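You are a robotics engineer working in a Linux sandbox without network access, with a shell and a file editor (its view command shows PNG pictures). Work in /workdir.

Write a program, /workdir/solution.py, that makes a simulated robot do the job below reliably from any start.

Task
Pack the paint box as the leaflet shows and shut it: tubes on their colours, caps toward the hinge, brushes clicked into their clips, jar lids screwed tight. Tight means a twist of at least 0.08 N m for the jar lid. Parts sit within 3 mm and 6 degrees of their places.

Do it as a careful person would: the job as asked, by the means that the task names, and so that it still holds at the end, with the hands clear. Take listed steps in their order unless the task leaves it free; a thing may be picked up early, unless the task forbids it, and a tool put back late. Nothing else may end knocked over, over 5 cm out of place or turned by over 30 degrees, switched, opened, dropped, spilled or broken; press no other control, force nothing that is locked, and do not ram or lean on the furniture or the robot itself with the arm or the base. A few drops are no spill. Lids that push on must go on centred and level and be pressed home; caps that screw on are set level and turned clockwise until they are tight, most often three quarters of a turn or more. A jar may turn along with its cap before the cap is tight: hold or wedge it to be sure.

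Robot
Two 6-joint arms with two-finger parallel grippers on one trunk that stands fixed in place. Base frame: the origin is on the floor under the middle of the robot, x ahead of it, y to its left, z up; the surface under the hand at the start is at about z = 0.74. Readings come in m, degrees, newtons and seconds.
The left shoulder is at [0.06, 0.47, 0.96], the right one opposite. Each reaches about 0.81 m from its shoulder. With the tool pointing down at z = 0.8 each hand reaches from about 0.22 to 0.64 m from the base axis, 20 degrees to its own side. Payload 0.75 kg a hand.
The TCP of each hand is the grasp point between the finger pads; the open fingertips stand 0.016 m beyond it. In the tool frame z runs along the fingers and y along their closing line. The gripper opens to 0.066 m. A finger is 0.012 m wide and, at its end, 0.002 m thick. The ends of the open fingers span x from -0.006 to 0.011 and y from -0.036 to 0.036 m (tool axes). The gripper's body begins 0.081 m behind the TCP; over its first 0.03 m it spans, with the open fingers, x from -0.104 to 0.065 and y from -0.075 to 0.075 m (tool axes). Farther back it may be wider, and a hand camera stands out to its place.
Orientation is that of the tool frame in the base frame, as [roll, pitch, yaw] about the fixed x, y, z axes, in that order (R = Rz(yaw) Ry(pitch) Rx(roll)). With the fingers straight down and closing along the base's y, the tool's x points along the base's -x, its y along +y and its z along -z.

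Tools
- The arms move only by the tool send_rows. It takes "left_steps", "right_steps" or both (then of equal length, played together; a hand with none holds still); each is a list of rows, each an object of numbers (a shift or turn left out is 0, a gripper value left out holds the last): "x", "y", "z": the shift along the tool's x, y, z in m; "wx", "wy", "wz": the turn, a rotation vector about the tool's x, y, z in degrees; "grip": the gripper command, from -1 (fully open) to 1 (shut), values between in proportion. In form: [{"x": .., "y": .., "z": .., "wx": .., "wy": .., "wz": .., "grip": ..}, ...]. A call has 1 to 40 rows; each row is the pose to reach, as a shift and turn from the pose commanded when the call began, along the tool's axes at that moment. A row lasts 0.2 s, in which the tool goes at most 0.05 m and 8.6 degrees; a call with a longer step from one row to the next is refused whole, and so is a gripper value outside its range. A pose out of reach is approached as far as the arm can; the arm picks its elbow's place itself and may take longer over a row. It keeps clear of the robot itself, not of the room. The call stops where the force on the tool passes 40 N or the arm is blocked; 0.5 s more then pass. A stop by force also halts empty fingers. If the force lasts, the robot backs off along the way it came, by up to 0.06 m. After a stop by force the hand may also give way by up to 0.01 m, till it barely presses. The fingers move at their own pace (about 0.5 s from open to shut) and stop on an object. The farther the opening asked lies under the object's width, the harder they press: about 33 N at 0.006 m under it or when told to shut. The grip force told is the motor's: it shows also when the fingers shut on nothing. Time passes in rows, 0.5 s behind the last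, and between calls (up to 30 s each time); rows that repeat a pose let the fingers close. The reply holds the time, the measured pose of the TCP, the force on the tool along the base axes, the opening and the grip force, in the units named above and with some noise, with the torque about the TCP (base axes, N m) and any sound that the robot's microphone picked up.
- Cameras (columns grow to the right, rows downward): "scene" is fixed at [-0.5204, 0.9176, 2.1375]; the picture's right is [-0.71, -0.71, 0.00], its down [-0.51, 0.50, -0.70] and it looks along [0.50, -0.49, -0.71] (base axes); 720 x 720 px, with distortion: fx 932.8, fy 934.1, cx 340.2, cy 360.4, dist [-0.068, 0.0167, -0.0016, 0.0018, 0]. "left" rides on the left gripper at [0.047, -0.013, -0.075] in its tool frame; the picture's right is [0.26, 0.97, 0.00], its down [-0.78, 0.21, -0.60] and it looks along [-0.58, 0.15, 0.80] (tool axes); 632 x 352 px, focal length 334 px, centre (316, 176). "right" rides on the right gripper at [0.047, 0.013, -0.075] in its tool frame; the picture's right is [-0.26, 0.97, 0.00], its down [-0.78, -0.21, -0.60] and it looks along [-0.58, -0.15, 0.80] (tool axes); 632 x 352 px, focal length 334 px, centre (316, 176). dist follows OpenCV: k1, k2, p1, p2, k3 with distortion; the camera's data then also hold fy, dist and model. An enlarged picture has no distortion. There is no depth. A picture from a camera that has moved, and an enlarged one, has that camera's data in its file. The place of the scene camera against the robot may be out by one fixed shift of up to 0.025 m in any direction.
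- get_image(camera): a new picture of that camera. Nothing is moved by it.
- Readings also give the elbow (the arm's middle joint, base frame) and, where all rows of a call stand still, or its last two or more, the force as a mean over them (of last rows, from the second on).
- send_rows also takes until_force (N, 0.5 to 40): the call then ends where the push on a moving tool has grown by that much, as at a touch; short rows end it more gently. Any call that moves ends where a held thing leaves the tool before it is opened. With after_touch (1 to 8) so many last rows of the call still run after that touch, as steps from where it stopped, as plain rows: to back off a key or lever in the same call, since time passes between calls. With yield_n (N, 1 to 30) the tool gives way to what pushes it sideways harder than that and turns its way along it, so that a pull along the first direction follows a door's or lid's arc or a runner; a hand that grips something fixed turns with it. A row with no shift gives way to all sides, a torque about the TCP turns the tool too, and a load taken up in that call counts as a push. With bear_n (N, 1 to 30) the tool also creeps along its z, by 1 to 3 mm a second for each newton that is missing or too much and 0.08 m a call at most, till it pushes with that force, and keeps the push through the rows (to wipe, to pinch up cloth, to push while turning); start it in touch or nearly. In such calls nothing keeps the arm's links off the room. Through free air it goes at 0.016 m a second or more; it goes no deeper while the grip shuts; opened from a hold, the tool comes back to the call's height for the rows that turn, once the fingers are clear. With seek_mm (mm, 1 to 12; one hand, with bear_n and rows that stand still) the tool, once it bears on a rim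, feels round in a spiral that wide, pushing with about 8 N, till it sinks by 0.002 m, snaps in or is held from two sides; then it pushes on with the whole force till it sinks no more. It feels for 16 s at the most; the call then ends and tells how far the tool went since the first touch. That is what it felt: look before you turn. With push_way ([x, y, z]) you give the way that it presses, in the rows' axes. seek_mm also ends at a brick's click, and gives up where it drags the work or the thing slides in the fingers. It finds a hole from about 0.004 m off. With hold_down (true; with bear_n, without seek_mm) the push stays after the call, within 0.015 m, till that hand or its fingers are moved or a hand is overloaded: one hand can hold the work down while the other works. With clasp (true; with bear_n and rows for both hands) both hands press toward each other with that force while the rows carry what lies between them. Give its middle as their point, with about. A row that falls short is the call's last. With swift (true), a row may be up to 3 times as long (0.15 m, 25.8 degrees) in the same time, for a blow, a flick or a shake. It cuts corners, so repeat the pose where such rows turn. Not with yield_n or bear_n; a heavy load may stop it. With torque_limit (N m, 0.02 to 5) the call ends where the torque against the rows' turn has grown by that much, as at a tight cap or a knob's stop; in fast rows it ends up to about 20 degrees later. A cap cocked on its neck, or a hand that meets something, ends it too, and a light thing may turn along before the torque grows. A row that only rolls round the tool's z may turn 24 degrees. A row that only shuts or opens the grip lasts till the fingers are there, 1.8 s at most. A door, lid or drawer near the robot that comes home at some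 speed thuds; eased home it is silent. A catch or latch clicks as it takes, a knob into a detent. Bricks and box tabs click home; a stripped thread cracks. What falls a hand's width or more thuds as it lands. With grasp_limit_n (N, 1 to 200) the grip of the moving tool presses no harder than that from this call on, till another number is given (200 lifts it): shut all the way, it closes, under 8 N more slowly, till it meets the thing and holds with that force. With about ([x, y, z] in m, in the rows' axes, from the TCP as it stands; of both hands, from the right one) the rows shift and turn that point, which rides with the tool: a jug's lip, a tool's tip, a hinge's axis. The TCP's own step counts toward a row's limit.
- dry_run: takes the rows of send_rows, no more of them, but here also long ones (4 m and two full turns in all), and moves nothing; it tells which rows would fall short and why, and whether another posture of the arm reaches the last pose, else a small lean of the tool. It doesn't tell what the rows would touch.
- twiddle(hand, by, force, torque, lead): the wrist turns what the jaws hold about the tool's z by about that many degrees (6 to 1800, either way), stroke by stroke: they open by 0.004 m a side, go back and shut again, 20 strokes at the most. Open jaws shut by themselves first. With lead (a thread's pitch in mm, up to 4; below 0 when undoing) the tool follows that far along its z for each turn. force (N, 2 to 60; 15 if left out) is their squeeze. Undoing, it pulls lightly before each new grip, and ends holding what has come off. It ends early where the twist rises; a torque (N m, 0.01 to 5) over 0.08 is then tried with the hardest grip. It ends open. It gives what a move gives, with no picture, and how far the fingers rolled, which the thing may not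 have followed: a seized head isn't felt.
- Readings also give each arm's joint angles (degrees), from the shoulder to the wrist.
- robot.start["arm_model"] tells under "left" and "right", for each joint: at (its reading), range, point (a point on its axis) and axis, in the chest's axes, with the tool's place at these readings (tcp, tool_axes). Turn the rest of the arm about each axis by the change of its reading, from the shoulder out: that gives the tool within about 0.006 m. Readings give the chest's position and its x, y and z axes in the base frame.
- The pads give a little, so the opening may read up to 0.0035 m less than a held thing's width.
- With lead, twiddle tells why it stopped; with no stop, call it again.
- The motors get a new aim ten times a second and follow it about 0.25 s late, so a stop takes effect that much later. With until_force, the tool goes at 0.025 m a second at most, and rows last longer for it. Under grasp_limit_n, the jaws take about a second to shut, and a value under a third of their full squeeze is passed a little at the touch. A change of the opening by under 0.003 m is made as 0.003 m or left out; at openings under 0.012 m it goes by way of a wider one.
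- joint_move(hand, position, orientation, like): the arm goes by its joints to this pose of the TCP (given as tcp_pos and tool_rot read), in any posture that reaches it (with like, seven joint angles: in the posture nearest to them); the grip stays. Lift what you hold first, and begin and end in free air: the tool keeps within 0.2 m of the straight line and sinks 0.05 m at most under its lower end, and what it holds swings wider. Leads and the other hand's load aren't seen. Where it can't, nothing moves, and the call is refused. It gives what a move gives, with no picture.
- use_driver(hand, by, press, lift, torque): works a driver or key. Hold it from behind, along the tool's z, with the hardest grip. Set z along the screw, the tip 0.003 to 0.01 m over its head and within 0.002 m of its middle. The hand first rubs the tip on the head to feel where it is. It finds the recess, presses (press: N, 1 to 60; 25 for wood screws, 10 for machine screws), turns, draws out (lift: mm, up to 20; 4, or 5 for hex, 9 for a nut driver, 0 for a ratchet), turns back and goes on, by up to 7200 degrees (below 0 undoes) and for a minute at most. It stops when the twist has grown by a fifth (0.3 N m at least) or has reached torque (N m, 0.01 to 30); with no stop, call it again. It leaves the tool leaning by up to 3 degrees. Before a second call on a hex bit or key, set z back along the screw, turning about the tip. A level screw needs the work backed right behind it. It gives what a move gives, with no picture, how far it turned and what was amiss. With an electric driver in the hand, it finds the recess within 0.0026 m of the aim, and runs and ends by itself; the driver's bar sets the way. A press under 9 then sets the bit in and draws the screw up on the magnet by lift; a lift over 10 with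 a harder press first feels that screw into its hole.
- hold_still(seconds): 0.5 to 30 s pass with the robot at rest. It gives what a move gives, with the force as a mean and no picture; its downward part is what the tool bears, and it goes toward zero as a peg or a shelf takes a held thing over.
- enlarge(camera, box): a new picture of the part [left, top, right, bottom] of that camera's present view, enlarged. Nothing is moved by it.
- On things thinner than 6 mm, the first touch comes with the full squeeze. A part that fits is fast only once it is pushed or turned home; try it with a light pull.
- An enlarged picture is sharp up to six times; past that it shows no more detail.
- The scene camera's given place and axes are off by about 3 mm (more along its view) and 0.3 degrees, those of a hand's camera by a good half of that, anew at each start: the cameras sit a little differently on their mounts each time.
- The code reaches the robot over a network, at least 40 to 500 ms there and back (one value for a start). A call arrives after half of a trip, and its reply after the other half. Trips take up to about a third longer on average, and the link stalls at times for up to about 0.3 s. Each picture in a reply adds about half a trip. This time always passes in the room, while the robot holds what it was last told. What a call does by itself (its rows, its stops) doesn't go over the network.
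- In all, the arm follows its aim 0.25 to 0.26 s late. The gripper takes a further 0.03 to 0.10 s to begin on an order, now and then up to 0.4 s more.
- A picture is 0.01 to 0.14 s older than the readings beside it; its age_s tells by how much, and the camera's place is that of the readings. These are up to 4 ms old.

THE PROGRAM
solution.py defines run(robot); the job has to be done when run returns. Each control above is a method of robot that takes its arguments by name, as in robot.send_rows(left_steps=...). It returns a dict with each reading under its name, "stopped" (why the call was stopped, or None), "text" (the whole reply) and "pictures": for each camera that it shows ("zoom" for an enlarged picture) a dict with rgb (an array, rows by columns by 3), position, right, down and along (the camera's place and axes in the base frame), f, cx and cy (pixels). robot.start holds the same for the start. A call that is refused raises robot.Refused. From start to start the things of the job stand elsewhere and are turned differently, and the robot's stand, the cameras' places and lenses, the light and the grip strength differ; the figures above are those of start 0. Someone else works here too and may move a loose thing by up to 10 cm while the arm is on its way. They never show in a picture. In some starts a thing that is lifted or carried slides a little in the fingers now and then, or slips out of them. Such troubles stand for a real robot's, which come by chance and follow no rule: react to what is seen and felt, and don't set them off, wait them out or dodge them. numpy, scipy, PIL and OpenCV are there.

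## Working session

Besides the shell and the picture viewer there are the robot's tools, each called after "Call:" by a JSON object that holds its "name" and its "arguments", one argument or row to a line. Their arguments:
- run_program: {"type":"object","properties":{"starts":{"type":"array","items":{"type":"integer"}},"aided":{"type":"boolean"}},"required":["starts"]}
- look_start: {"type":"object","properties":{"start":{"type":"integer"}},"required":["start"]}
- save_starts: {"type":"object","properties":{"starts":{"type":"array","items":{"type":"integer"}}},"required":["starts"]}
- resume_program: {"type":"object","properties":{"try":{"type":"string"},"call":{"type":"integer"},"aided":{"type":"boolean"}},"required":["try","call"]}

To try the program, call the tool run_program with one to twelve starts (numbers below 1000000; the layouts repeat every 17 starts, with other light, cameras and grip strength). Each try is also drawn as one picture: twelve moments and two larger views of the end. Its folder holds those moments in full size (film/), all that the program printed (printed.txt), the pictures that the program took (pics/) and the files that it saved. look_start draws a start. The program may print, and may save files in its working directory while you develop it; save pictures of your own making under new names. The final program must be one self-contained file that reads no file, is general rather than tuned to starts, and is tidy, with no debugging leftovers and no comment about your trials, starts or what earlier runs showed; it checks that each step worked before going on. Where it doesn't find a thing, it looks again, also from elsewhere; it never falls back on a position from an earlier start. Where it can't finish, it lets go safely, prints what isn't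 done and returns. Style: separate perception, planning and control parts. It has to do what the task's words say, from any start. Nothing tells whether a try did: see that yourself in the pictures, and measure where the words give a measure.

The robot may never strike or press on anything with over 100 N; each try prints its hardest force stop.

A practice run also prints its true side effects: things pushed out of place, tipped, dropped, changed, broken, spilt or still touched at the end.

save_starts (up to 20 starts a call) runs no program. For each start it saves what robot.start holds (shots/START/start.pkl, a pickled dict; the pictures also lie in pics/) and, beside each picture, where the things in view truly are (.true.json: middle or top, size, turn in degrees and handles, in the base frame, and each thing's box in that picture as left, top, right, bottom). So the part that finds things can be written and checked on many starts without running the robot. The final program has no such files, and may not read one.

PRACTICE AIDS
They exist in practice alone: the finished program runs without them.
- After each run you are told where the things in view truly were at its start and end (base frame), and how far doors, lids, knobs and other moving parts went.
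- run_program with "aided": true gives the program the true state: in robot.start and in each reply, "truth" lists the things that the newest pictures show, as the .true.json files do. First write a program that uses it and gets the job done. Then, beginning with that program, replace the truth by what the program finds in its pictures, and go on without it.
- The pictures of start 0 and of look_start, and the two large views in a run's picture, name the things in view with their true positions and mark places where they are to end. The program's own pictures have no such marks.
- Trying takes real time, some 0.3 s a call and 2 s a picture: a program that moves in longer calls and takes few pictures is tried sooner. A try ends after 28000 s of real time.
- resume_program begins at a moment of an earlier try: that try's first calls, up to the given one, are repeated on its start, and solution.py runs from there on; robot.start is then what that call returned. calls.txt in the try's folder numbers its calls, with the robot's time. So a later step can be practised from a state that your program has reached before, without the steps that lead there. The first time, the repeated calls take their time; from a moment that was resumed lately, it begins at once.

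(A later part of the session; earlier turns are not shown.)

```bash
cd /workdir; cat src/50_control.py
```

```text
# ======================================================================================
# Control
# ======================================================================================


class Link:
    """The calls to the robot and its latest readings, in millimetres."""

    def __init__(self, robot):
        self.robot, self.start, self.readings = robot, robot.start, robot.start
        self.sounds = []

    def call(self, name, **arguments):
        try:
            reply = getattr(self.robot, name)(**arguments)
        except self.robot.Refused as refusal:
            raise Trouble(f"{name} was refused: {refusal}") from refusal
        if "left_tcp_pos" in reply:
            self.readings = reply
        self.sounds += [line for line in reply["text"].splitlines() if line.startswith("heard")]
        return reply

    def picture(self, camera):
        return self.call("get_image", camera=camera)["pictures"][camera]

    def enlarged(self, camera, box):
        return self.call("enlarge", camera=camera, box=[int(edge) for edge in box])["pictures"]["zoom"]

    def read_tool(self, side):
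        angles = Rotation.from_euler("xyz", self.readings[f"{side}_tool_rot"], degrees=True)
        return pose(1000 * np.array(self.readings[f"{side}_tcp_pos"]), angles.as_matrix())

    def joints(self, side):
        return joints_at(side, self.read_tool(side))

    def opening(self, side):
        return 1000 * self.readings[f"{side}_grip_width"]


class Lag:
    """How far each joint comes to rest short of its aim, by gravity and friction; refined with every free move."""

    def __init__(self):
        self.sense = np.ones(6)
        self.factors = np.array([[0, 0.18, 0, 0], [-1.1, 1.05, -0.35, 0.12], [-0.15, 0.35, 0.1, 0.1],
                                 [0, 0.15, 0, 0], [0, 0.22, 0.1, 0], [0, 0.2, 0, 0]])
        self.spread = np.array([np.diag(np.square([0.3, 0.12, 0.1, 0.05]))] * 6)

    def terms(self, joints):
        upper, fore, hand = np.radians(np.cumsum(joints[[1, 2, 4]]))
        upper, fore, hand = 0.6 * math.cos(upper) + 3 * math.sin(upper), 3 * math.sin(fore), 2 * math.sin(hand)
        load = np.array([0, upper + 0.55 * fore + 0.2 * hand - 3.3, fore + 0.4 * hand - 2.3, 0, hand, 0])
        return np.c_[np.ones(6), self.sense, load, load * self.sense]

    def at(self, joints):
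        return (self.terms(joints) * self.factors).sum(1)

    def by_gravity(self, joints):
        return (self.terms(joints) * self.factors)[:, ::2].sum(1)

    def learn(self, joints, lag, which):
        for k, terms in zip(np.flatnonzero(which), self.terms(joints)[which]):
            spread = self.spread[k]
            spread[0, 0] += 0.04 ** 2
            gain = spread @ terms / (terms @ spread @ terms + 0.17 ** 2)
            self.factors[k] += gain * (lag[k] - terms @ self.factors[k])
            self.spread[k] = spread - np.outer(gain, terms @ spread)


class Arm:
    """Moves one arm to true poses. Its aim is the pose last commanded, as the robot reads poses."""
    STIFFNESS = np.array([0.75, 4.6, 3.96, 0.175, 0.65, 0.18])
    NOTICEABLE = np.array([0.04, 0.06, 0.08, 0.12, 0.1, 0.15])

    def __init__(self, link, side, calibration):
        self.link, self.side, self.calibration = link, side, calibration
        self.lag, self.aim = Lag(), link.read_tool(side)
        self.load = self.held = self.origin = None
        self.width = 0.0

    @property
    def joints(self):
        return self.link.joints(self.side)

    @property
    def tool(self):
        return self.calibration.tool(self.side, self.joints)

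    @property
    def opening(self):
        return self.link.opening(self.side)

    @property
    def holds(self):
        return self.load is not None and -5.5 < self.opening - self.width < 3

    def rows_to(self, aims):
        sixes = (six_of(inverse(self.aim) @ aim) * (0.001, 0.001, 0.001, 1, 1, 1) for aim in aims)
        return [dict(zip(("x", "y", "z", "wx", "wy", "wz"), map(float, six))) for six in sixes]

    def send(self, aims, opening=None, expect_stop=False, **options):
        """Sends aims as rows. A stop or a pose out of reach makes the robot's aim the measured pose."""
        for first in range(0, len(aims), 40):
            rows = self.rows_to(aims[first:first + 40])
            if opening is not None:
                rows = [dict(row, grip=float(np.clip(1 - 2 * opening / WIDE, -1, 1))) for row in rows]
            reply = self.link.call("send_rows", **{f"{self.side}_steps": rows}, **options)
            self.aim = aims[first + len(rows) - 1]
            if reply["stopped"] or "out of reach" in reply["text"]:
                self.aim = self.link.read_tool(self.side)
                if not (reply["stopped"] and expect_stop):
                    raise Trouble(reply["stopped"] or "a pose was out of reach")
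                break
        return reply

    def set_aim(self):
        """Commands the present pose outright, in free air, so that the aim is known again."""
        self.aim = tool_at(self.side, self.joints + self.lag.factors[:, 0])
        try:
            self.link.call("joint_move", hand=self.side, position=list(self.aim[:3, 3] / 1000),
                           orientation=list(Rotation.from_matrix(self.aim[:3, :3]).as_euler("xyz", degrees=True)))
        except Trouble:
            self.aim = tool_at(self.side, self.joints + self.lag.at(self.joints))

    def aims_between(self, first, last, step):
        """Aims along a straight line in the joints, close enough together for one row each."""
        count = max(1, math.ceil(np.abs((last - first) / (3.2, 3.2, 4, 7.5, 7.5, 7.5)).max()))
        while True:
            aims = [tool_at(self.side, joints) for joints in np.linspace(first, last, count + 1)]
            excess = (np.array(list(map(gap, aims, aims[1:]))) / (step, 8.2)).max()
            if excess <= 1:
                return aims[1:]
            count = max(count + 1, int(count * excess))

    def follow(self, path, opening=None, step=38, free=True, **options):
        """Goes through read joints, aiming beyond each by the lag expected there."""
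        joints, aim, aims, run = self.joints, joints_at(self.side, self.aim), [], np.zeros(6)
        for target in path:
            moving = np.abs(target - joints) > self.NOTICEABLE
            sense = np.where(moving, np.sign(target - joints), self.lag.sense)
            run = np.where(sense == self.lag.sense, run, 0) + np.abs(target - joints) * moving
            self.lag.sense = sense
            joints, last, aim = np.where(moving, target, joints), aim, np.where(moving, target + self.lag.at(target), aim)
            aims += self.aims_between(last, aim, step)
        reply = self.send(aims + aims[-1:], opening, **options)
        if free:
            lag = aim - self.joints
            if np.abs(lag - self.lag.at(self.joints))[run > 0.1].max(initial=0) < 1.6:
                self.lag.learn(self.joints, lag, run > 0.1)
        return reply

    def move(self, *tools, step=20, **options):
        """Goes in straight lines through true poses."""
        path = []
        for start, end in zip((self.tool,) + tools, tools):
            far, angle = gap(start, end)
            count = max(1, math.ceil(max(1.3 * far / step, angle / 5)))
            path += [self.calibration.joints(self.side, between(start, end, k / count)) for k in range(1, count + 1)]
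        if min(map(joint_room, path[len(path) // 2:])) < -6:
            raise Trouble("a pose lies outside the arm's range")
        return self.follow(path, step=max(step, 25), **options)

    def settle(self, tool, within=0.8, tries=3):
        """Comes to rest at a true pose, in free air, by repeated small moves."""
        for _ in range(tries):
            if norm(apply(self.tool, PAD) - apply(tool, PAD)) < within and gap(self.tool, tool)[1] < 1:
                break
            self.move(tool)

    def grip(self, opening, force=None):
        return self.send([self.aim] * 2, opening, **({} if force is None else {"grasp_limit_n": force}))

    def release(self, play):
        self.grip(min(WIDE, self.opening + play))

    def sag_for(self, force):
        """The joint offsets with which the fingertips push with this force (N, base axes) on what stops them."""
        joints = self.joints
        rates = np.array([apply(tool_at(self.side, joints + 0.01 * axis), PAD) for axis in np.eye(6)])
        rates = (rates - apply(tool_at(self.side, joints), PAD)) / 1000 / math.radians(0.01)
        return rates @ force / self.STIFFNESS

    def shift_aim(self, joints, rows=3, **options):
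        """Moves the aim by so much in each joint, whatever the arm does."""
        first = joints_at(self.side, self.aim)
        aims = [tool_at(self.side, q) for q in np.linspace(first, first + joints, rows + 1)[1:]]
        return self.send(aims + aims[-1:], **options)

    def press(self, forces, done):
        """Presses down with each force in turn till done() holds, and eases off again."""
        sag, applied = self.sag_for(-Z), 0.0
        for force in forces:
            if done():
                break
            if self.shift_aim(sag * (force - applied), expect_stop=True)["stopped"]:
                return
            applied = force
        if applied:
            self.shift_aim(-sag * applied)

    def lean(self, force):
        """Aims so that the arm, its friction aside, bears down with this force where it stands."""
        aim = self.joints + self.lag.by_gravity(self.joints) + self.sag_for(-Z * force)
        self.shift_aim(aim - joints_at(self.side, self.aim), 1)

    def spin(self, angle, **options):
        """Turns the wrist alone; tells why it was stopped, if it was."""
        return self.shift_aim(np.eye(6)[5] * angle, max(2, math.ceil(abs(angle) / 6.7)), **options)["stopped"]

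    def twist(self, last_spin, torque):
        """Turns the wrist clockwise up to a joint angle, bearing down lightly; tells whether it meets that torque."""
        def resists(angle, **options):
            stopped = self.spin(angle, expect_stop=True, **options)
            astray = np.abs(apply(self.tool, PAD * Z) - axis + 1.5 * Z).max() > 6.5 or abs(self.opening - width) > 2.5
            if astray or (stopped and "torque" not in stopped):
                raise Trouble("the fingers have lost their hold in turning")
            return bool(stopped) or -self.tool[:3, 2] @ self.link.readings[f"{self.side}_wrist_torque"] > torque

        axis, width = apply(self.tool, PAD * Z), self.opening
        self.lean(4)
        for _ in range(10):
            angle = min(80.0, last_spin - self.joints[5])
            if angle < 3:
                break
            if resists(angle, torque_limit=torque):
                self.lean(4)
                holds_firm = sum([resists(3.3) for _ in range(4)][1:]) >= 2
                self.lean(4)
                if holds_firm:
                    return True
        return False

    def can_reach(self, tool):
        """Asks the robot whether its own body leaves room for a true pose."""
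        last = self.calibration.joints(self.side, tool)
        aims = [tool_at(self.side, q) for q in np.linspace(self.joints, last, 7)[1:]]
        above = [shifted(aim, Z * 50) for aim in aims[:-1]]
        reply = self.link.call("dry_run", **{f"{self.side}_steps": self.rows_to(above + aims[-1:])})
        return "robot's body" not in reply["text"]
```

```bash
cd /workdir; cat src/60_job.py
```

```text
# ======================================================================================
# The job
# ======================================================================================

PARKED = {"left": np.array([30.0, -22, 112, 0, 90, 0]), "right": np.array([-30.0, -22, 112, 0, 90, 0])}
TWIST = 0.15
NUDGES = ((0, 0),) * 3 + ((1, 0), (-1, 0), (0, 0.9), (0, -0.9), (0, 0), (1.8, 0), (-1.8, 0), (0, 1.6), (0, -1.6))


class Worker:
    """Getting about and looking round."""

    def __init__(self, robot):
        self.link, self.world = Link(robot), World()
        self.calibration = self.world.calibration
        self.eyes = Eyes(self.link, self.world)
        self.arms = {side: Arm(self.link, side, self.calibration) for side in SIDES}

    def travel(self, arm, tool, opening=None):
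        """Takes an arm by a free way to a true pose, with the other arm out of the way."""
        other = self.arms[SIDES[arm.side == "left"]]
        if other.joints[0] * OUTWARD[other.side] < -8 and abs(tool[1, 3]) < 400:
            self.park(other)
        hand = hand_balls(max(arm.opening, opening or 0))
        if arm.load is not None:
            hand, opening = with_load(hand, arm.load, arm.held), None
        way = route(arm.side, joints_at(arm.side, arm.tool), joints_at(arm.side, tool), hand, solids_of(self.world, arm.load))
        arm.follow([self.calibration.joints(arm.side, tool_at(arm.side, joints)) for joints in way], opening)

    def park(self, arm):
        if np.abs(arm.joints - PARKED[arm.side]).max() > 6:
            self.travel(arm, tool_at(arm.side, PARKED[arm.side]))

    def look_at(self, points, distance, sides=SIDES, used=None):
        """A view of the points by the hand that sees them best, from elsewhere than the views used so far."""
        used = {side: [] for side in SIDES} if used is None else used
        solids = solids_of(self.world)
        options = [(*viewpoint(side, self.eyes.masks[side], points, distance, self.arms[side].joints, self.world, solids,
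                               used[side]), side) for side in sides]
        tool, _, side = max(options, key=lambda option: option[1])
        if tool is None:
            raise Trouble("no hand can look there")
        used[side].append(joints_at(side, tool))
        self.travel(self.arms[side], tool, WIDE)
        return self.eyes.hand_view(side)

    def box_points(self):
        return apply(self.world.box.pose, grid((-140, -70, 0, 70, 140), (-100, -50, 0, 50, 100), (20,)))

    def get_ready(self):
        """Lifts the hands clear, finds the box, and calibrates each hand on its fingers and on the box."""
        for arm in self.arms.values():
            arm.set_aim()
            raised, parked = arm.joints - (0, 18, 0, 0, 0, 0), PARKED[arm.side]
            arm.follow([raised, np.r_[raised[0], parked[1:5] - (0, 8, 0, 0), raised[5]], parked], WIDE)
        self.eyes.find_box()
        for side in SIDES:
            used, sights, mounted = {side: []}, 0, self.eyes.calibrate_mount(side)
            for distance in (380, 340, 300, 360, 260, 320, 380):
                view = self.look_at(self.box_points(), distance, [side], used)
                if not mounted:
                    mounted = self.eyes.calibrate_mount(side)
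                    continue
                if self.eyes.see_box(view):
                    sights += 1
                    self.eyes.see_bare_table(view)
                if sights == 4:
                    break
            if sights < 2:
                raise Trouble(f"the {side} hand doesn't find the box")
            self.park(self.arms[side])
            self.eyes.find_box()

    def survey(self, wanted, views=8):
        """Looks over the table with the fixed camera, then with the hands at what is least seen,
        till the wanted things are found and little is unseen."""
        world, used = self.world, {side: [] for side in SIDES}
        world.unseen = world.on_table(CELLS).astype(float)
        for thing in world.known():
            world.put(thing, thing.pose, thing.doubt)
        for arm in self.arms.values():
            self.park(arm)
        for y in (290, -290):
            self.eyes.take_stock(self.eyes.scene_view((480, y), 330))
        for _ in range(views):
            world.unseen[footprint_distance(BOX, world.box.pose, CELLS) < 0] = 0
            need = ndimage.gaussian_filter(world.unseen, 60 / CELL, mode="constant")
            if need.max() < 0.3 and all(thing.doubt < 15 for thing in wanted):
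                return
            side = min(SIDES, key=lambda s: self.arms[s].joints[0] * OUTWARD[s])
            near = need * np.where(CELLS[..., 1] * OUTWARD[side] > 0, 1.6, 1)
            middle = CELLS[np.unravel_index(near.argmax(), need.shape)]
            apart = norm(CELLS - middle)
            cells = CELLS[(apart < 190) & (world.unseen >= 0.25 * world.unseen[apart < 90].max())]
            world.unseen[apart < 90] *= 0.4
            points = at_level(cells[::len(cells) // 60 + 1], TABLE)
            self.eyes.take_stock(self.look_at(points, 380, [SIDES[int(middle[1] < 0)]], used))

    def locate(self, thing):
        """Makes sure of a thing's place: by looks at where it was, then into the box, then all over the table."""
        world, eyes, used = self.world, self.eyes, {side: [] for side in SIDES}
        for spread, distance in ((1, 250), (2.5, 360), (None, 300), (0, 0), (None, 280), (1, 280), (1.5, 320)):
            spot = thing.last if thing.pose is None else thing.pose
            if thing.doubt < (15 if thing.in_box is None else 8):
                return
            if spread == 0:
                self.survey([thing])
            elif spot is not None:
                in_box = spread is None and thing.pose is None
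                points = self.box_points() if in_box else spot[:3, 3] + (spread or 1) * grid(*[(-50, 0, 50)] * 2, (0,))
                view = self.look_at(points, distance, used=used)
                box_shows = eyes.see_box(view)
                if thing.pose is None or not eyes.see(view, thing):
                    world.put(thing, None)
                    if not eyes.seek(view, thing) and box_shows:
                        eyes.seek_in_box(view, thing)
        if thing.pose is None:
            raise Trouble(f"the {thing} is not to be found")

    def hover(self, arm, tool, opening=None):
        """Takes an arm to a pose given in the box's frame, and follows if the box is moved meanwhile."""
        for _ in range(3):
            self.travel(arm, self.world.box.pose @ tool, opening)
            before = self.world.box.pose
            if not self.eyes.find_box():
                return
            if not is_near(before, self.world.box.pose, 12, 4):
                break
        raise Trouble("the box has been moved")

    def fix_box(self):
        """Takes a good look at the box after it has been moved."""
        used = {side: [] for side in SIDES}
        if not any(self.eyes.see_box(self.look_at(self.box_points(), far, used=used)) for far in (320, 360, 280)):
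            raise Trouble("no hand finds the box")


class Handler(Worker):
    """Taking things, putting them down, and moving the box."""

    def first_within_reach(self, ways, skip=0):
        """The first of the ways, after so many, for which the robot's own body leaves room."""
        ways = list(itertools.islice(ways, skip + 1)) if skip else ways
        for way in itertools.islice(reversed(ways) if skip else ways, 10):
            tool = way.thing.pose @ way.grasp.tool
            if tool[0, 3] > 295 or self.arms[way.side].can_reach(tool):
                return way
        return None

    def come_in(self, arm, thing, grasp, frame_of=lambda world, thing: thing.pose):
        """Brings the open fingers round a thing, by two looks."""
        planned = thing.pose
        self.travel(arm, backed(frame_of(self.world, thing) @ grasp.tool, BACK), grasp.opening)
        for back in (28, 0):
            view = self.eyes.hand_view(arm.side)
            if thing.in_box is not None:
                self.eyes.see_box(view)
            if not self.eyes.see(view, thing):
                self.world.put(thing, None)
                raise Trouble(f"the {thing} is not where it was")
            if not is_near(planned, thing.pose, 15, 12):
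                raise Trouble(f"the {thing} lies otherwise than planned")
            arm.settle(backed(frame_of(self.world, thing) @ grasp.tool, back), within=1.2)

    def take(self, way):
        """Grips a thing and lifts it."""
        arm, thing, grasp, manner = self.arms[way.side], way.thing, way.grasp, MANNERS[way.thing.kind]
        self.come_in(arm, thing, grasp)
        arm.load, arm.held, arm.width, arm.origin = thing, inverse(grasp.tool), grasp.width, thing.pose
        self.world.put_in_hand(thing, thing.pose)
        arm.grip(0, manner.force)
        off = apply(inverse(arm.tool) @ thing.pose, manner.point) - apply(arm.held, manner.point)
        arm.held = shifted(arm.held, off * (1, 0, 1))
        if arm.holds:
            arm.move(shifted(arm.tool, Z * LIFT), step=14)
        if not arm.holds:
            raise Trouble(f"the {thing} is not in the hand")

    def look_past_load(self, arm, at_box=True):
        """Checks how the thing sits in the fingers, and gives the box's pose as this hand sees it."""
        if not arm.holds:
            raise Trouble(f"the {arm.load} has left the hand")
        self.world.put_in_hand(arm.load, arm.tool @ arm.held)
        view = self.eyes.hand_view(arm.side)
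        box = view.box if at_box and self.eyes.see_box(view) else self.world.box.pose
        held = self.eyes.see_held(view, arm.load, arm.held)
        if held is not None:
            arm.held = held
        return box

    def let_go(self, arm):
        """Opens a little and gives the thing that was held."""
        thing, frame = arm.load, arm.tool @ arm.held
        arm.release(MANNERS[thing.kind].parting)
        arm.load = None
        self.world.put(thing, frame, 7)
        return thing

    def draw_back(self, arm, thing):
        """Takes the hand clear and looks where the thing has come to lie."""
        arm.move(backed(arm.tool, 22), step=8)
        arm.move(backed(arm.tool, BACK - 22), opening=min(WIDE, arm.width + 30))
        view = self.eyes.hand_view(arm.side)
        if thing.in_box is not None:
            self.eyes.see_box(view)
        if not self.eyes.see(view, thing):
            thing.doubt = 15

    def set_down(self, arm, goal):
        self.travel(arm, shifted(goal @ inverse(arm.held), Z * HOVER))
        self.look_past_load(arm, at_box=False)
        tool = goal @ inverse(arm.held)
        arm.move(shifted(tool, Z * 10))
        arm.move(tool, step=5, free=False)
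        self.draw_back(arm, self.let_go(arm))

    def set_aside(self, thing, box_poses, skip=0):
        way = self.first_within_reach(ways_aside(self.world, thing, box_poses), skip)
        if way is None:
            raise Trouble(f"there is no way to move the {thing}")
        self.take(way)
        self.set_down(self.arms[way.side], way.goal)

    def bring_box(self):
        """Clears the box's way and draws it, hold by hold, to where both hands can work in it."""
        for _ in range(16):
            if is_handy(self.world):
                return
            way, path, in_way = plan_drag(self.world)
            if in_way:
                self.locate(in_way[0])
                self.set_aside(in_way[0], path)
            else:
                self.drag(way)
                self.fix_box()
        raise Trouble("the box doesn't come to hand")

    def drag(self, way):
        arm, grasp, world = self.arms[way.side], way.grasp, self.world
        self.travel(arm, backed(world.box.pose @ grasp.tool, BACK), grasp.opening)
        for back in (28, 0):
            if self.eyes.find_box():
                return
            self.eyes.see_box(self.eyes.hand_view(arm.side))
            arm.settle(backed(world.box.pose @ grasp.tool, back), within=1.2)
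        arm.grip(0, 200)
        if abs(arm.opening - grasp.width) > 5:
            raise Trouble("the hand has missed the box")
        tips = apply(grasp.tool, PAD)
        for goal in way.goal + way.goal[-1:] * 3:
            slip = inverse(world.box.pose) @ arm.tool @ inverse(grasp.tool)
            spot, twist = apply(slip, tips), yaw_of(slip)
            tool = goal @ level_pose(*spot[:2], tips[2], twist) @ pose(-tips) @ grasp.tool
            arrived = goal is way.goal[-1] and is_near(world.box.pose, goal, 6, 2.5)
            if arrived or abs(twist) > 36 or norm(spot - tips) > 18 or joint_room(joints_at(arm.side, tool)) < 0:
                break
            arm.move(tool, step=14, free=False)
            guess = arm.tool @ inverse(tool) @ goal
            self.eyes.find_box(level_pose(*guess[:2, 3], TABLE, yaw_of(guess)))
        slip = inverse(world.box.pose) @ arm.tool @ inverse(grasp.tool)
        tool = world.box.pose @ pose((*(apply(slip, tips) - tips)[:2], 0)) @ grasp.tool
        arm.move(tool, step=10, free=False)
        arm.grip(grasp.opening)
        arm.move(backed(arm.tool, BACK), step=14)
        self.eyes.find_box()

    def withdraw(self, arm):
        """Takes a hand out from among the things, along its axis or upward, whichever the joints allow."""
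        if arm.load is None:
            arm.grip(min(WIDE, arm.opening + 8))
        tools = [backed(arm.tool, LIFT), shifted(arm.tool, Z * 40)][arm.load is not None:]
        tools = [tool for tool in tools if joint_room(joints_at(arm.side, tool)) > -3]
        if tools:
            arm.move(tools[0], step=10, free=False)
        else:
            arm.follow([np.clip(arm.joints - (0, 6, 0, 0, 0, 0), JOINT_LOW, JOINT_HIGH)], step=15, free=False)

    def recover(self):
        """After trouble: draws the hands back, and puts down what they still hold."""
        for arm in self.arms.values():
            if arm.load is not None and not arm.holds:
                self.world.put_in_hand(arm.load, arm.tool @ arm.held)
                self.world.put(arm.load, None)
                arm.load = None
            if solids_of(self.world, arm.load).clearance(arm_balls(arm.side, arm.joints, hand_balls(arm.opening))) < 25:
                self.withdraw(arm)
            arm.set_aim()
        self.eyes.find_box()
        for arm in self.arms.values():
            if arm.load is not None:
                self.set_down(arm, self.place_for_load(arm))

    def place_for_load(self, arm):
        """Where the held thing came from, if that was outside the box and is still free; else a free spot."""
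        world, thing = self.world, arm.load
        if footprint_distance(OPEN_BOX, world.box.pose, apply(arm.origin, thing.shape.corners)[:, :2]).min() > 5:
            return arm.origin
        grasp = Grasp(inverse(arm.held), arm.width, arm.width, 0)
        way = next(ways_aside(world, thing, [world.box.pose], [(arm.side, grasp)]), None)
        return free_poses(world, thing, [arm.side], [world.box.pose])[0] if way is None else way.goal


class Packer(Handler):
    """The steps of the leaflet."""

    def attempt(self, step, *arguments, tries=6):
        """Repeats a step, with a recovery after each trouble, till it tells that it has worked."""
        for count in range(tries):
            try:
                if any(arm.load for arm in self.arms.values()):
                    self.recover()
                if step(*arguments, count):
                    return True
            except Trouble as trouble:
                print(f"Trying anew: {trouble}.")
                for _ in range(3):
                    with contextlib.suppress(Trouble):
                        self.recover()
                        break
        return False

    def pack(self, thing, count):
        """Takes a thing to its seat, by way of a better spot on the table if no grasp suits both ends."""
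        self.bring_box()
        self.locate(thing)
        if thing.kind == "brush" or not in_seat(thing):
            way = self.first_within_reach(ways_to_seat(self.world, thing), count // 2)
            if way is None:
                self.set_aside(thing, [self.world.box.pose], count // 2)
                return False
            self.take(way)
            self.insert(self.arms[way.side], way.goal)
        if thing.kind != "brush":
            thing.packed = in_seat(thing) or not self.unseated([thing], 2)
        return thing.packed

    def insert(self, arm, seat):
        """Lines the held thing up over its seat by looks, lowers it in, and lets go. A brush has to click."""
        thing, manner, clicked = arm.load, MANNERS[arm.load.kind], Listener(self.link, "snap")
        self.hover(arm, shifted(seat @ inverse(arm.held), Z * HOVER))
        for count, nudge in enumerate(NUDGES):
            for height in (manner.entry + 7, manner.entry)[count > 0:]:
                tool = self.look_past_load(arm) @ seat @ inverse(arm.held)
                tool = shifted(tool, tool[:3, :2] @ nudge * (1, 1, 0))
                arm.settle(shifted(tool, Z * height))
            if self.lower(arm, tool):
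                break
            self.calibration.loosen_box(1, 0.3)
            arm.move(shifted(tool, Z * (manner.entry + 7)), step=8)
        else:
            raise Trouble(f"the {thing} doesn't go in")
        self.let_go(arm).placings += 1
        if thing.kind == "brush":
            try:
                self.click_in(arm, thing, clicked)
            finally:
                thing.packed = clicked()
        self.draw_back(arm, thing)

    def lower(self, arm, tool):
        """Whether the held thing goes down into its seat. It is tried gently first, as it may meet a rim."""
        kind, tool = arm.load.kind, shifted(tool, Z * drop_height(arm.load, tool, arm.width))
        probe, end, give = {"tube": (0, 0, 3), "brush": (0, 0, 2.8), "lid": (1, -1, 3)}.get(kind, (7.5, 0, 1.9))
        arm.move(shifted(tool, Z * probe), step=4, free=False)
        if (apply(arm.tool, PAD) - apply(tool, PAD))[2] > probe + give:
            return False
        if kind == "tube":
            arm.settle(tool, within=1.1, tries=2)
        if end < probe:
            arm.move(shifted(tool, Z * end), step=3, free=False)
        return True

    def click_in(self, arm, brush, clicked):
        """Presses a brush that lies in its clips with the tips of the nearly shut fingers."""
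        if clicked():
            return
        radius = BRUSH_RADIUS[brush.colour]
        touch = shifted(arm.tool, apply(self.world.box.pose @ brush.seat, Z * radius) - apply(arm.tool, PAD))
        arm.move(backed(arm.tool, 16), step=8)
        arm.grip(radius - 0.3)
        arm.settle(shifted(touch, Z * 7), within=1.0)
        arm.move(shifted(touch, -Z * 1.5), step=4, free=False)
        arm.press((6, 12, 18, 24, 30), lambda: clicked() or not is_near(arm.tool, touch, 6, 8))
        arm.move(shifted(arm.tool, Z * 12), step=6, free=False, expect_stop=True)

    def unseated(self, parts, looks):
        """Those of the parts that aren't seen in their seats in so many good looks; their poses are in doubt then."""
        used = {side: [] for side in SIDES}
        for _ in range(looks):
            if parts:
                points = [apply(self.world.box.pose @ part.seat, part.shape.half * grid((-1, 1), (-1, 1), (1,)))
                          for part in parts]
                view = self.look_at(np.concatenate(points), 200 if len(parts) == 1 else 250, used=used)
                if self.eyes.see_box(view):
                    parts = [part for part in parts if not self.eyes.finds_seated(view, part)]
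        for part in parts:
            part.packed, part.tight, part.doubt = False, False, 15
        return parts

    def screw(self, lid, count):
        """Turns a lid on its jar, stroke by stroke, till it is down and takes the twist."""
        if count and self.unseated([lid], 3) and not self.pack(lid, count):
            return False
        for stroke in range(6):
            side, grasp = plan_screwing(self.world, lid)
            arm = self.arms[side]
            self.come_in(arm, lid, grasp, over_jar)
            if norm((lid.pose - over_jar(self.world, lid))[:2, 3]) > 0.9:
                self.centre_lid(arm, grasp)
            arm.grip(0, 9 if stroke < 3 else 13)
            if abs(arm.opening - grasp.width) > 4:
                raise Trouble("the hand has missed the lid")
            first_spin, lid.turned = arm.joints[5], True
            resisted = arm.twist(LAST_SPIN, TWIST)
            sunk = Z * THREAD_PITCH * (first_spin - arm.joints[5]) / 360
            self.world.put(lid, shifted(over_jar(self.world, lid), sunk), 5)
            arm.release(9)
            arm.move(backed(arm.tool, 45), step=10, free=False)
            arm.set_aim()
            if resisted:
                view = self.eyes.hand_view(side)
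                lid.tight = self.eyes.see_box(view) and self.eyes.is_down(view, lid)
                if lid.tight:
                    break
        return lid.tight

    def centre_lid(self, arm, grasp):
        """Pinches a lid crosswise to the grasp, which brings it over its jar's neck that way too."""
        arm.lean(0)
        arm.spin(90)
        arm.grip(0, 9)
        arm.grip(grasp.opening)
        arm.spin(-90)

    def inspect(self, count):
        """Looks into the box once more; what isn't seen in its seat counts as not packed."""
        world = self.world
        self.eyes.find_box()
        open_jars = [jar for jar, lid in zip(world.jars, world.lids) if not lid.packed]
        self.unseated([part for part in world.tubes + [world.tin] + open_jars + world.lids if part.packed], 4)
        return True

    def shut(self, count):
        """Eases the box's lid down by its edge and presses it home."""
        self.eyes.see_cover()
        if self.world.cover:
            self.bring_box()
            self.fix_box()
            self.ease_down(*plan_shutting(self.world))
            self.eyes.see_cover()
        if self.world.cover:
            return False
        self.eyes.find_box()
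        side, tool = plan_press(self.world)
        arm = self.arms[side]
        tool = inverse(self.world.box.pose) @ tool
        self.hover(arm, backed(tool, 40), 0)
        tool = self.world.box.pose @ tool
        arm.move(tool, step=8, free=False)
        arm.press((8, 16, 25), Listener(self.link, "click"))
        arm.move(backed(tool, BACK), free=False)
        return True

    def ease_down(self, side, choice):
        arm, tools = self.arms[side], shutting_tools(np.eye(4), *choice)
        self.hover(arm, tools[0], SHUTTING[0][2])
        for tool, (angle, _, opening, _) in zip(tools[1:], SHUTTING[1:]):
            arm.move(self.world.box.pose @ tool, opening=opening, step=14, free=angle == COVER_OPEN)

    def do_job(self):
        """Goes through the leaflet, and gives the list of what is left undone."""
        world = self.world
        if not self.attempt(self.begin, tries=3):
            return ["the box was not found, so nothing is packed"]
        for _ in range(2):
            for group in (world.tubes, world.brushes, [world.tin] + world.jars, world.lids):
                for part in group * 2:
                    if not part.packed:
                        self.attempt(self.pack, part, tries=4)
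                    if part.kind == "lid" and part.packed and not part.tight:
                        self.attempt(self.screw, part, tries=3)
            self.attempt(self.inspect, tries=2)
            undone = [f"the {part} is not in its place" for part in world.parts if not part.packed]
            undone += ["a jar lid is not tight" for lid in world.lids if not lid.tight]
            if not undone:
                return [] if self.attempt(self.shut, tries=4) else ["the box is not shut"]
        return undone + ["the box is not shut"]

    def begin(self, count):
        self.get_ready()
        self.survey(self.world.parts)
        return True

    def stand_down(self):
        """Lets go of what the hands still hold and takes them clear."""
        if any(arm.load for arm in self.arms.values()):
            with contextlib.suppress(Trouble):
                self.recover()
        for arm in self.arms.values():
            with contextlib.suppress(Trouble):
                self.park(arm)


class Listener:
    """Tells whether a sound has come since it began to listen."""

    def __init__(self, link, word):
        self.sounds, self.first, self.word = link.sounds, len(link.sounds), word

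    def __call__(self):
        return any(self.word in sound for sound in self.sounds[self.first:])


def run(robot):
    packer = Packer(robot)
    undone = packer.do_job()
    packer.stand_down()
    print("Not done: " + "; ".join(undone) + "." if undone else "The paint box is packed and shut.")
```

```bash
cd /workdir; cat dev/dbg.py; cat dev/r0.py; cat dev/t18.py; cat dev/ed.py; cat dev/base.py
```

```text
import pickle,time,base64,zlib,traceback,sys
np.set_printoptions(precision=1,suppress=True,linewidth=190)
class D: n=0; truth=[]; pic=0; t0=time.time(); snaps=[]; verbose=1; log=open('log.txt','w'); marks={}; resume=None; depth=0
def say(*a): print(f'[{D.n}]',*a,file=D.log,flush=True)
_print=print
class Cap(BaseException): pass
D.troubles=0; D.cap=7; D.tmax=1900
def print(*a,**k):
    anew=str(a[0]).startswith('Trying anew')
    if not anew: _print(*a,**k)
    if 'file' not in k: say('PRINT',*a)
    D.troubles+=anew
    if anew and D.troubles>D.cap: raise Cap
def wstate(W):
    w=W.world
    return dict(cal=(w.calibration.state.copy(),w.calibration.spread.astype('f8'),dict(w.calibration.mount)),things=[(t.pose,t.doubt,t.in_box,t.packed,t.seat,t.last,t.tight,t.turned,t.placings) for t in [w.box,w.rest]+w.parts],cover=w.cover,clear=np.packbits(w.clear),edge=w.edge,shift=W.eyes.scene_shift,held={a.side:(None if a.load is None else w.parts.index(a.load),a.held,a.width) for a in W.arms.values()})
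def mark(name):
    W=D.w; s=wstate(W); s.update(sight=W.world.sightings.copy(),unseen=W.world.unseen.astype('f2'),arms={a.side:(a.aim,copy.deepcopy(vars(a.lag))) for a in W.arms.values()},readings={a:b for a,b in W.link.readings.items() if a not in('pictures','truth','arm_model')},scene={k:v for k,v in W.link.start['pictures']['scene'].items() if k!='rgb'},masks={k:(np.packbits(v.free),v.focal,v.centre) for k,v in W.eyes.masks.items()},n=D.n)
    if W.link.readings['time']-D.tstart>D.tmax: raise Cap
    s['eyes']=(W.eyes.sighting,W.eyes.hands_saw_box); D.marks[D.n]=s; say('=====',name,'t=%.0f real=%.0f'%(W.link.readings['time'],time.time()-D.t0))
def restore(W):
    s=pickle.loads(zlib.decompress(base64.b64decode(D.resume))); w=W.world; c=w.calibration; c.state,c.spread,c.mount=s['cal']; D.n=s['n']
    for t,x in zip([w.box,w.rest]+w.parts,s['things']): t.pose,t.doubt,t.in_box,t.packed,_,t.last,t.tight,t.turned,t.placings=(x+(False,False,0))[:9]
    w.cover=s['cover']; w.edge=s['edge']; w.sightings=s['sight']; w.unseen=s['unseen'].astype(float); w.mark_clear(np.unpackbits(s['clear'])[:w.clear.size].reshape(w.clear.shape)>0); W.eyes.scene_shift=s['shift']; W.eyes.sighting,W.eyes.hands_saw_box=s.get('eyes',(None,True))
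    W.link.readings=s['readings']; W.link.start={'pictures':{'scene':dict(s['scene'],rgb=np.zeros((720,720,3),'u1'))}}
    for k,a in W.arms.items():
        a.aim=s['arms'][k][0]; vars(a.lag).update(s['arms'][k][1]); i,a.held,a.width=s['held'][k]; a.load=None if i is None else w.parts[i]
        fr,f,ce=s['masks'][k]; v=View(dict(rgb=np.zeros((352,632,3)),f=f,cx=ce[0]+.5,cy=ce[1]+.5),c.mount[k]); v.free=np.unpackbits(fr).reshape(352,632); W.eyes.masks[k]=v
_call=Link.call
def _dcall(s,name,**k):
    D.n+=1; r=_call(s,name,**k)
    if r.get('pictures'):
        D.pic+=1; D.truth=r.get('truth') or []
        if hasattr(D,'w'):
            p=list(r['pictures'].values())[0]
            D.snaps.append(dict(wstate(D.w),n=D.n,cam=k['camera'],pos=list(p['position']),readings={a:b for a,b in s.readings.items() if a not in('pictures','truth','arm_model')},truth=D.truth))
    else:
        notes=[l[:200] for l in r['text'].split('\n') if not l.startswith(('left_','right_','chest','time',"left j","right j","stops so"))]
        if notes and (name!='dry_run' or 'short' in r['text']): say("   !",name,notes)
    return r
Link.call=_dcall
def tentry(thing,frame):
    nm={'tube':thing.colour+' paint tube','brush':thing.colour+' paint brush','jar':'wax jar','tin':'tack tin','lid':'jar lid','box':'paint box','rest':'-'}[thing.kind]
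    ts=[t for t in D.truth if t['name']==nm]
    return min(ts,key=lambda t:norm(np.array(t['centre'])*1e3-frame[:3,3])) if ts else None
def tru(thing,frame):
    t=tentry(thing,frame)
    if t is None: return None
    T=level_pose(*np.array(t['centre'])*1e3,t['yaw'])
    return T@pose((0,10.7,-18)) if thing.kind=='box' else T
def err(thing,frame):
    T=None if frame is None else tru(thing,frame)
    return '' if T is None else np.r_[frame[:3,3]-T[:3,3],wrap(yaw_of(frame)-yaw_of(T),thing.period)]
def off_seat(thing,box,frame):
    o=inverse(box@thing.seat)@frame; return np.r_[o[:3,3],wrap(yaw_of(o),thing.period)]
def true_off(thing):
    w=D.w.world; B,T=tru(w.box,w.box.pose),tru(thing,thing.pose)
    return '' if B is None or T is None else f"{off_seat(thing,B,T)} tilt {tentry(thing,thing.pose).get('tilt')}"
def wrap_(cls,name,after=None,before=None):
    f=getattr(cls,name)
    def g(s,*a,**k):
        if before: before(s,*a,**k)
        r=f(s,*a,**k)
        if after: after(r,s,*a,**k)
        return r
    setattr(cls,name,g)
_fe=fit_edges
def fit_edges(view,shape,guess,*a,**k):
    f=_fe(view,shape,guess,*a,**k); D.fit=f
    if shape in(BOX,OPEN_BOX,SHUT_BOX): say(f'     boxfit {view.side} {f.support:.2f} {f.count}',six_of(inverse(guess)@f.pose),'err',err(D.w.world.box,f.pose))
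    return f
def _conf(r,s,view,thing,guess,*a,**k):
    f=D.fit; sc,sh=colour_scores(view,thing,f.pose,np.zeros((1,3)),s.world.bodies(thing))
    if D.verbose>1 or norm(view.eye-guess[:3,3])<230: say(f'     {"ok " if r is not None else "NO "}{thing} sup {f.support:.2f} n {f.count} col {sc[0]:.2f} sh {sh[0]:.2f}',f.pose[:3,3],'err',err(thing,f.pose if r is None else r))
wrap_(Eyes,'confirm',_conf)
wrap_(Eyes,'see_held',lambda r,s,view,thing,held:say(f'     held {D.fit.support:.2f} {D.fit.count}',None if r is None else six_of(r@inverse(held)),'est',off_seat(thing,view.box if view.box is not None else s.world.box.pose,view.tool@(held if r is None else r)),'true',true_off(thing)))
wrap_(Arm,'settle',lambda r,s,tool,**k:say('     settled',apply(s.tool,PAD)-apply(tool,PAD),'%.1f'%gap(s.tool,tool)[1]))
wrap_(Arm,'grip',lambda r,s,o,f=None:say('     grip %.1f -> %.1f'%(o,s.opening)))
wrap_(Handler,'take',before=lambda s,way:say('  take',way.thing,way.side,way.thing.pose[:3,3],'tilt %.0f'%angle_between(way.grasp.tool[:3,2],-Z),joints_at(way.side,way.thing.pose@way.grasp.tool).round()))
wrap_(Handler,'drag',before=lambda s,way:say('  drag',way.side,apply(way.grasp.tool,PAD),len(way.goal),way.goal[-1][:2,3],round(yaw_of(way.goal[-1]))),after=lambda r,s,way:say('  dragged',s.world.box.pose[:2,3],round(yaw_of(s.world.box.pose))))
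wrap_(Handler,'recover',before=lambda s:say('  recover',traceback.format_exc(limit=-4).replace('\n',' ')[-400:]))
wrap_(Packer,'lower',lambda r,s,arm,tool:say('  lowered',r,apply(arm.tool,PAD)-apply(tool,PAD)))
wrap_(Packer,'pack',before=lambda s,t,c:mark(f'pack {t} {c}'),after=lambda r,s,t,c:say('  packed',t,r,'' if t.in_box is None else (off_seat(t,np.eye(4),t.in_box),round(roll_of(t.in_box))),'true',true_off(t)))
wrap_(Packer,'click_in',lambda r,s,arm,b,c:say('  click_in',c(),apply(inverse(s.world.box.pose@b.seat)@arm.tool,PAD)))
wrap_(Eyes,'seek_in_box',lambda r,s,v,t:say('  seek_in_box',t,r,err(t,t.pose)))
wrap_(Eyes,'find_box',lambda r,s,*a:r and say('  box moved',s.world.box.pose[:2,3]))
wrap_(Handler,'set_aside',before=lambda s,t,*a:say('  aside',t))
wrap_(Packer,'screw',before=lambda s,t,c:mark(f'screw {c}'),after=lambda r,s,t,c:say('  screwed',r,true_off(t)))
wrap_(Packer,'inspect',before=lambda s,c:mark('inspect'),after=lambda r,s,c:say('  inspected',*[f"\n      {t} {t.packed} {'' if t.in_box is None else off_seat(t,np.eye(4),t.in_box)} true {true_off(t) if t.pose is not None else ''}" for t in s.world.parts]))
wrap_(Packer,'shut',before=lambda s,c:mark(f'shut {c}'),after=lambda r,s,c:say('  shut',r))
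wrap_(Packer,'ease_down',before=lambda s,*a:say('  ease',a))
wrap_(Eyes,'see_cover',lambda r,s:say('  cover',s.world.cover))
wrap_(Eyes,'is_down',lambda r,s,v,l:say('  is_down',r,'%.2f'%D.fit.support,apply(inverse(v.box),D.fit.pose[:3,3]),true_off(l)))
wrap_(Arm,'spin',lambda r,s,a,**k:say('     spin %.0f'%a,r,'at %.0f'%s.joints[5],apply(s.tool,PAD*Z),'open %.1f'%s.opening,s.link.readings[s.side+'_wrist_torque']))
wrap_(Arm,'twist',lambda r,s,*a:say('  twist',r,'spin %.0f'%s.joints[5],'tips',apply(s.tool,PAD)))
wrap_(Worker,'get_ready',lambda r,s:mark('ready'))
wrap_(Worker,'survey',lambda r,s,*a:say('  surveyed edge',s.world.edge,'box',s.world.box.pose[:2,3],*[f'{t}:{t.doubt:.0f}' for t in s.world.parts],s.world.rest.pose is not None))
_wi=Worker.__init__
def _dwi(s,robot):
    if D.resume and 'left_tcp_pos' not in robot.start: robot.start.update(pickle.loads(zlib.decompress(base64.b64decode(D.resume)))['readings'])
    _wi(s,robot); D.w=s; D.tstart=robot.start['time']
    if D.resume: restore(s)
Worker.__init__=_dwi
def dsave():
    pickle.dump(D.snaps,open('snaps.pkl','wb')); pickle.dump(D.marks,open('marks.pkl','wb')); print('calls',D.n,'pics',D.pic,'real %.0f cpu %.0f'%(time.time()-D.t0,time.process_time()),'sim',D.w.link.readings['time'])
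_run=run
def run(robot):
    if D.resume: Packer.begin=lambda s,c:True
    try: _run(robot)
    except Cap: print('CAPPED')
    finally: dsave()
# see() on tubes: detected roll against the true tilt
exec(open('/workdir/dev/replay.py').read())
import collections; C=collections.Counter()
for name in sys.argv[1:]:
    nm,a,b=name.split(':'); R=Run(nm+'*')
    for i,sn in enumerate(R.snaps):
        if sn['cam']=='scene' or sn['file'] is None or not int(a)<=sn['n']<=int(b): continue
        sn,w,e,v=R.view(i); e.see_box(v)
        B=tru(sn['truth'],w.box)
        if B is None: continue
        for t in w.tubes:
            x=[x for x in sn['truth'] if x['name']==tname(t)]
            if not x or sn['held'][sn['cam']][0]==w.parts.index(t): continue
            T=w.box.pose@inverse(B)@tpose(x[0]); T=level_pose(*T[:3,3],yaw_of(T)); far=norm(T[:3,3]-v.eye)
            if far>260 or e.share_shown(v,t,T)<.65: continue
            w.put(t,T,5); ok=e.see(v,t); r=round(roll_of(t.pose)); good=ok and (abs(r)>15)==(x[0]['tilt']>15); C[x[0]['tilt']>15,good]+=1
            if not good: print(nm,sn['n'],t,'tilt',x[0]['tilt'],'far %.0f sh %.2f'%(far,e.share_shown(v,t,T)),ok,r)
print(C)
import glob
def rep(f,a,b,n=1):
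    p=glob.glob(f'/workdir/src/{f}*.py')[0] if f[0].isdigit() else '/workdir/'+f; s=open(p).read()
    assert s.count(a)>=1,(f,a); assert n==0 or s.count(a)==n,(f,a,s.count(a)); open(p,'w').write(s.replace(a,b))
def cut(f,a,b,new):
    "replace from the start of a up to the start of b (None: the end)"
    p=glob.glob(f'/workdir/src/{f}*.py')[0] if f[0].isdigit() else '/workdir/'+f; s=open(p).read()
    assert s.count(a)==1,(f,a,s.count(a)); i=s.index(a); j=len(s) if b is None else s.index(b,i+1); open(p,'w').write(s[:i]+new+s[j:])
import glob,json,pickle,sys,time,os
sys.path.insert(0,'/workdir/dev')
from mont import mont
def use(*names):
    for n in names:
        f=glob.glob(f'/workdir/src/{n}*.py')[0]; exec(compile(open(f).read(),f,'exec'),globals())
def raw(path):
    c=json.load(open(path[:-4]+'.json')); c['rgb']=cv2.imread(path)[...,::-1].copy(); return c
def campose(c): return pose(np.array(c['position'])*1e3,Rotation.from_matrix(np.c_[c['right'],c['down'],c['along']]).as_matrix())
def toolof(st,s): return pose(np.array(st[s+'_tcp_pos'])*1e3,Rotation.from_euler('xyz',st[s+'_tool_rot'],degrees=True).as_matrix())
use('00')
np.set_printoptions(precision=2,suppress=True,linewidth=170)
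def shape_of(name):
    w=name.split()
    if w[-1]=='tube': return SH.setdefault(name,None) or SH.__setitem__(name,tube_shape(w[0])) or SH[name]
    if w[-1]=='brush': return SH.setdefault(name,None) or SH.__setitem__(name,brush_shape(w[0])) or SH[name]
    return {'wax jar':JAR,'tack tin':TIN,'jar lid':LID,'paint box':BOX}[name]
SH={}
def tpose(t):
    T=level_pose(*np.array(t['centre'])*1e3,t['yaw']); return T@pose((0,10.7,-18)) if t['name']=='paint box' else T
def truth(s):
    T={}
    for c in('scene','left','right'):
        for t in json.load(open(f'/workdir/shots/{s}/pics/000_{c}.true.json'))['things']:
            if 'size' in t: T[t['name'],tuple(t['centre'])]=t
    return list(T.values())
def draw(v,fits=(),k=1,mask=True):
    im=np.clip(v.rgb*v.gain,0,255).astype('u1')[...,::-1].copy()
    if k!=1: im=cv2.resize(im,None,fx=k,fy=k,interpolation=cv2.INTER_CUBIC)
    if mask: cv2.drawContours(im,[c*k for c in cv2.findContours(v.free,cv2.RETR_LIST,1)[0]],-1,(255,0,255),1)
    for shape,T,others in fits:
        for u in v.project(apply(T,outline_of(v,shape,T,others).points)): cv2.circle(im,tuple(np.round(((u+.5)*k-.5)*16).astype(int)),10,(0,255,0),-1,16,4)
    return im
```

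```bash
cd /workdir; cat dev/t16.py; cat dev/show.py; cat dev/pics.py; cat dev/sum.py; ls runs | tail -12; df -h . | tail -1
```

```text
# held-part accuracy on the FIRST look: est-true in tool axes for several depth priors
exec(open('/workdir/dev/replay.py').read())
np.set_printoptions(precision=1,suppress=True,linewidth=200)
SIG=((1.5,.5,.25,.2,.2,.7),(2,.5,.7,.2,.5,.7),(2.5,.5,1.5,.2,1,.7),(3,.7,3,.5,3,2))
tot={}
for name in sys.argv[1:]:
    R=Run(name+'*'); prev=None
    for i,sn in enumerate(R.snaps):
        if sn['cam']=='scene' or sn['file'] is None or sn['n']>1000: continue
        k,held,_=sn['held'][sn['cam']]
        first=k is not None and k!=prev; prev=k
        if not first: continue
        sn,w,e,v=R.view(i); t=w.parts[k]
        if t.kind not in os.environ.get('K',t.kind): continue
        t.pose=v.tool@held
        if not e.see_box(v): continue
        B,T=tru(sn['truth'],w.box),tru(sn['truth'],t,t.pose)
        if B is None or T is None: continue
        true=inverse(v.tool)@v.box@inverse(B)@T
        guess,others=v.tool@held,e.world.bodies(t); axes=held[:3,:3].T; out=[held]
        for sig in SIG:
            f=fit_edges(v,t.shape,guess,spread_of(sig,axes),others,np.abs(held[:3,:3].T@(3,0,0))*(1,1,0)); out.append(inverse(v.tool)@f.pose)
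        errs=np.array([h[:3,3]-true[:3,3] for h in out]); print(f'{name} {sn["n"]:4} {str(t):12}',*errs); tot.setdefault(t.kind,[]).append(errs)
for k,v in tot.items(): print(k,len(v),'mean',*np.mean(v,0),'\n      rms',*np.sqrt(np.mean(np.square(v),0)))
# show.py RUN:N:PART[:r] ... -> tmp/a.png ; part index (0-6 tubes, 7-9 brushes, 10 tin, 11-12 jars, 13-14 lids, b box, - none)
exec(open('/workdir/dev/replay.py').read())
def points(v,shape,T,others):
    o=outline_of(v,shape,T,others); px=v.project(apply(T,o.points))
    if len(px)==0: return px,np.zeros(0,bool)
    off,st=strongest(*edge_profiles(v,px,o.across,o.contrast,2),2); return px,(np.abs(off)<1.6)&(st>3)
def tile(v,items,centre,r,size=420):
    u=v.project(centre); rp=r*v.focal/norm(centre-v.eye); k=size/2/rp
    M=np.array([[k,0,size/2-k*u[0]],[0,k,size/2-k*u[1]]]); im=cv2.warpAffine(np.clip(v.rgb*v.gain,0,255).astype('u1')[...,::-1],M,(size,size),flags=cv2.INTER_CUBIC)
    for shape,T,others in items:
        for p,g in zip(*points(v,shape,T,others)): cv2.circle(im,tuple(np.round((M@(*p,1))*16).astype(int)),22,(0,255,0) if g else (0,0,255),-1,16,4)
    return im
def sheet(ims,cols=3):
    ims=ims+[ims[0]*0]*(-len(ims)%cols if len(ims)>cols else 0); cv2.imwrite('/workdir/tmp/a.png',np.vstack([np.hstack(ims[k:k+cols]) for k in range(0,len(ims),cols)]))
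if __name__=='__main__':
    Rs={}; ims=[]
    for a in sys.argv[1:]:
        run,n,k,*r=a.split(':'); R=Rs.get(run) or Rs.setdefault(run,Run(run+'*')); sn,w,e,v=R.view(R.index(int(n)))
        if k=='-': im=draw(v,mask=False); s=420/max(im.shape); im=cv2.resize(im,None,fx=s,fy=s,interpolation=cv2.INTER_AREA); ims.append(np.pad(im,((0,420-im.shape[0]),(0,420-im.shape[1]),(0,0)))); continue
        ok=v.side and e.see_box(v)
        if k=='b': ims.append(tile(v,[(BOX,v.box if ok else w.box.pose,w.bodies(w.box))],w.box.pose[:3,3],float(r[0]) if r else 200)); continue
        t=w.parts[int(k)]; hl=sn['held'].get(v.side,(None,))
        if hl[0]==int(k): h=e.see_held(v,t,hl[1]); t.pose=v.tool@(hl[1] if h is None else h); ok=h is not None
        else: ok=e.see(v,t)
        it=[(t.shape,t.pose,w.bodies(t))]; print(a,t,ok,'sup %.2f'%points(v,*it[0])[1].mean(),t.pose[:3,3],terr(sn['truth'],t,t.pose))
        ims.append(tile(v,it,t.pose[:3,3],float(r[0]) if r else t.shape.radius*1.5))
    sheet(ims)
# pics.py RUN n1 n2 ... : the pictures of those calls -> tmp/a.png, with the truth of things matching WORD
exec(open('/workdir/dev/replay.py').read())
R=Run(sys.argv[1]+'*'); ims=[]; word=os.environ.get('W')
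for n in sys.argv[2:]:
    sn=min(R.snaps,key=lambda s:abs(s['n']-int(n))); im=cv2.imread(sn['file']); s=min(500/im.shape[1],280/im.shape[0]) if sn['cam']!='scene' else 280/im.shape[0]
    im=cv2.resize(im,None,fx=s,fy=s,interpolation=cv2.INTER_AREA); im=np.pad(im,((0,282-im.shape[0]),(0,502-im.shape[1]),(0,0))); cv2.putText(im,f"{sn['n']} {sn['cam']}",(5,18),0,.6,(0,255,255),2); ims.append(im)
    if word: print(sn['n'],[(t['name'][:9],[round(c*1e3) for c in t['centre']],t['yaw'],t.get('tilt')) for t in sn['truth'] if any(x in t['name'] for x in word.split(',')) and 'yaw' in t])
c=min(3,len(ims)); ims+=[ims[0]*0]*(-len(ims)%c); cv2.imwrite('/workdir/tmp/a.png',np.vstack([np.hstack(ims[k:k+c]) for k in range(0,len(ims),c)]))
# sum.py RUNPREFIX [-v]: one short line per try (only irregular steps unless -v)
import sys,glob,re
for d in sorted(glob.glob(f'/workdir/runs/{sys.argv[1]}*')):
    L=open(d+'/log.txt').read().split('\n'); out=[]; worst=0; n=0
    for l in L:
        m=re.match(r'\[(\d+)\] +(.*)',l)
        if not m: continue
        c,t=m.groups()
        if t.startswith('===== ready'): out.append('ready'+t[11:].split(' real')[0])
        elif t.startswith('PRINT'): out.append(f'[{c}]'+t[6:].replace('Trying anew: ','!')[:130])
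        elif t.startswith('! ') and 'snap' not in t and 'torque grew' not in t and 'dry_run' not in t: out.append(f'[{c}]'+t[14:100])
        elif t.startswith('dragged'): out.append(f'[{c}]drag'+re.sub(' +',' ',t[7:]))
        elif t.startswith('surveyed'): out.append(f'[{c}]survey '+','.join(re.findall(r'(\w+(?: tube| brush)?):inf',t)))
        elif t.startswith('aside'): out.append(f'[{c}]{t}')
        elif t.startswith('lowered'): n+=1
        elif t.startswith(('packed','screwed')):
            v=re.search(r'true \[(.*?)\] tilt (\w+)',t); v=v and [float(x) for x in v[1].split()]+[int(v[2])]
            if 'False' in t or n>2 or '-v' in sys.argv or v and ((v[0]**2+v[1]**2)**.5>2.2 or abs(v[3])>3 or v[4]>4 and 'brush' not in t): out.append(f'[{c}]x{n} '+re.sub(' +',' ',t))
            n=0
        elif t.startswith('shut'): out.append(t)
    s=' | '.join(out); print(d.split('/')[-1],s[:int(sys.argv[2]) if len(sys.argv)>2 and sys.argv[2].isdigit() else 2200],'\n')
024_start12
025_start12
026_start12
027_start12
028_start12
029_start0
029_start12
030_start0
031_start0
031_start12
032_start0
032_start12
/dev/vda        252G  2.9G   79G   4% /
```

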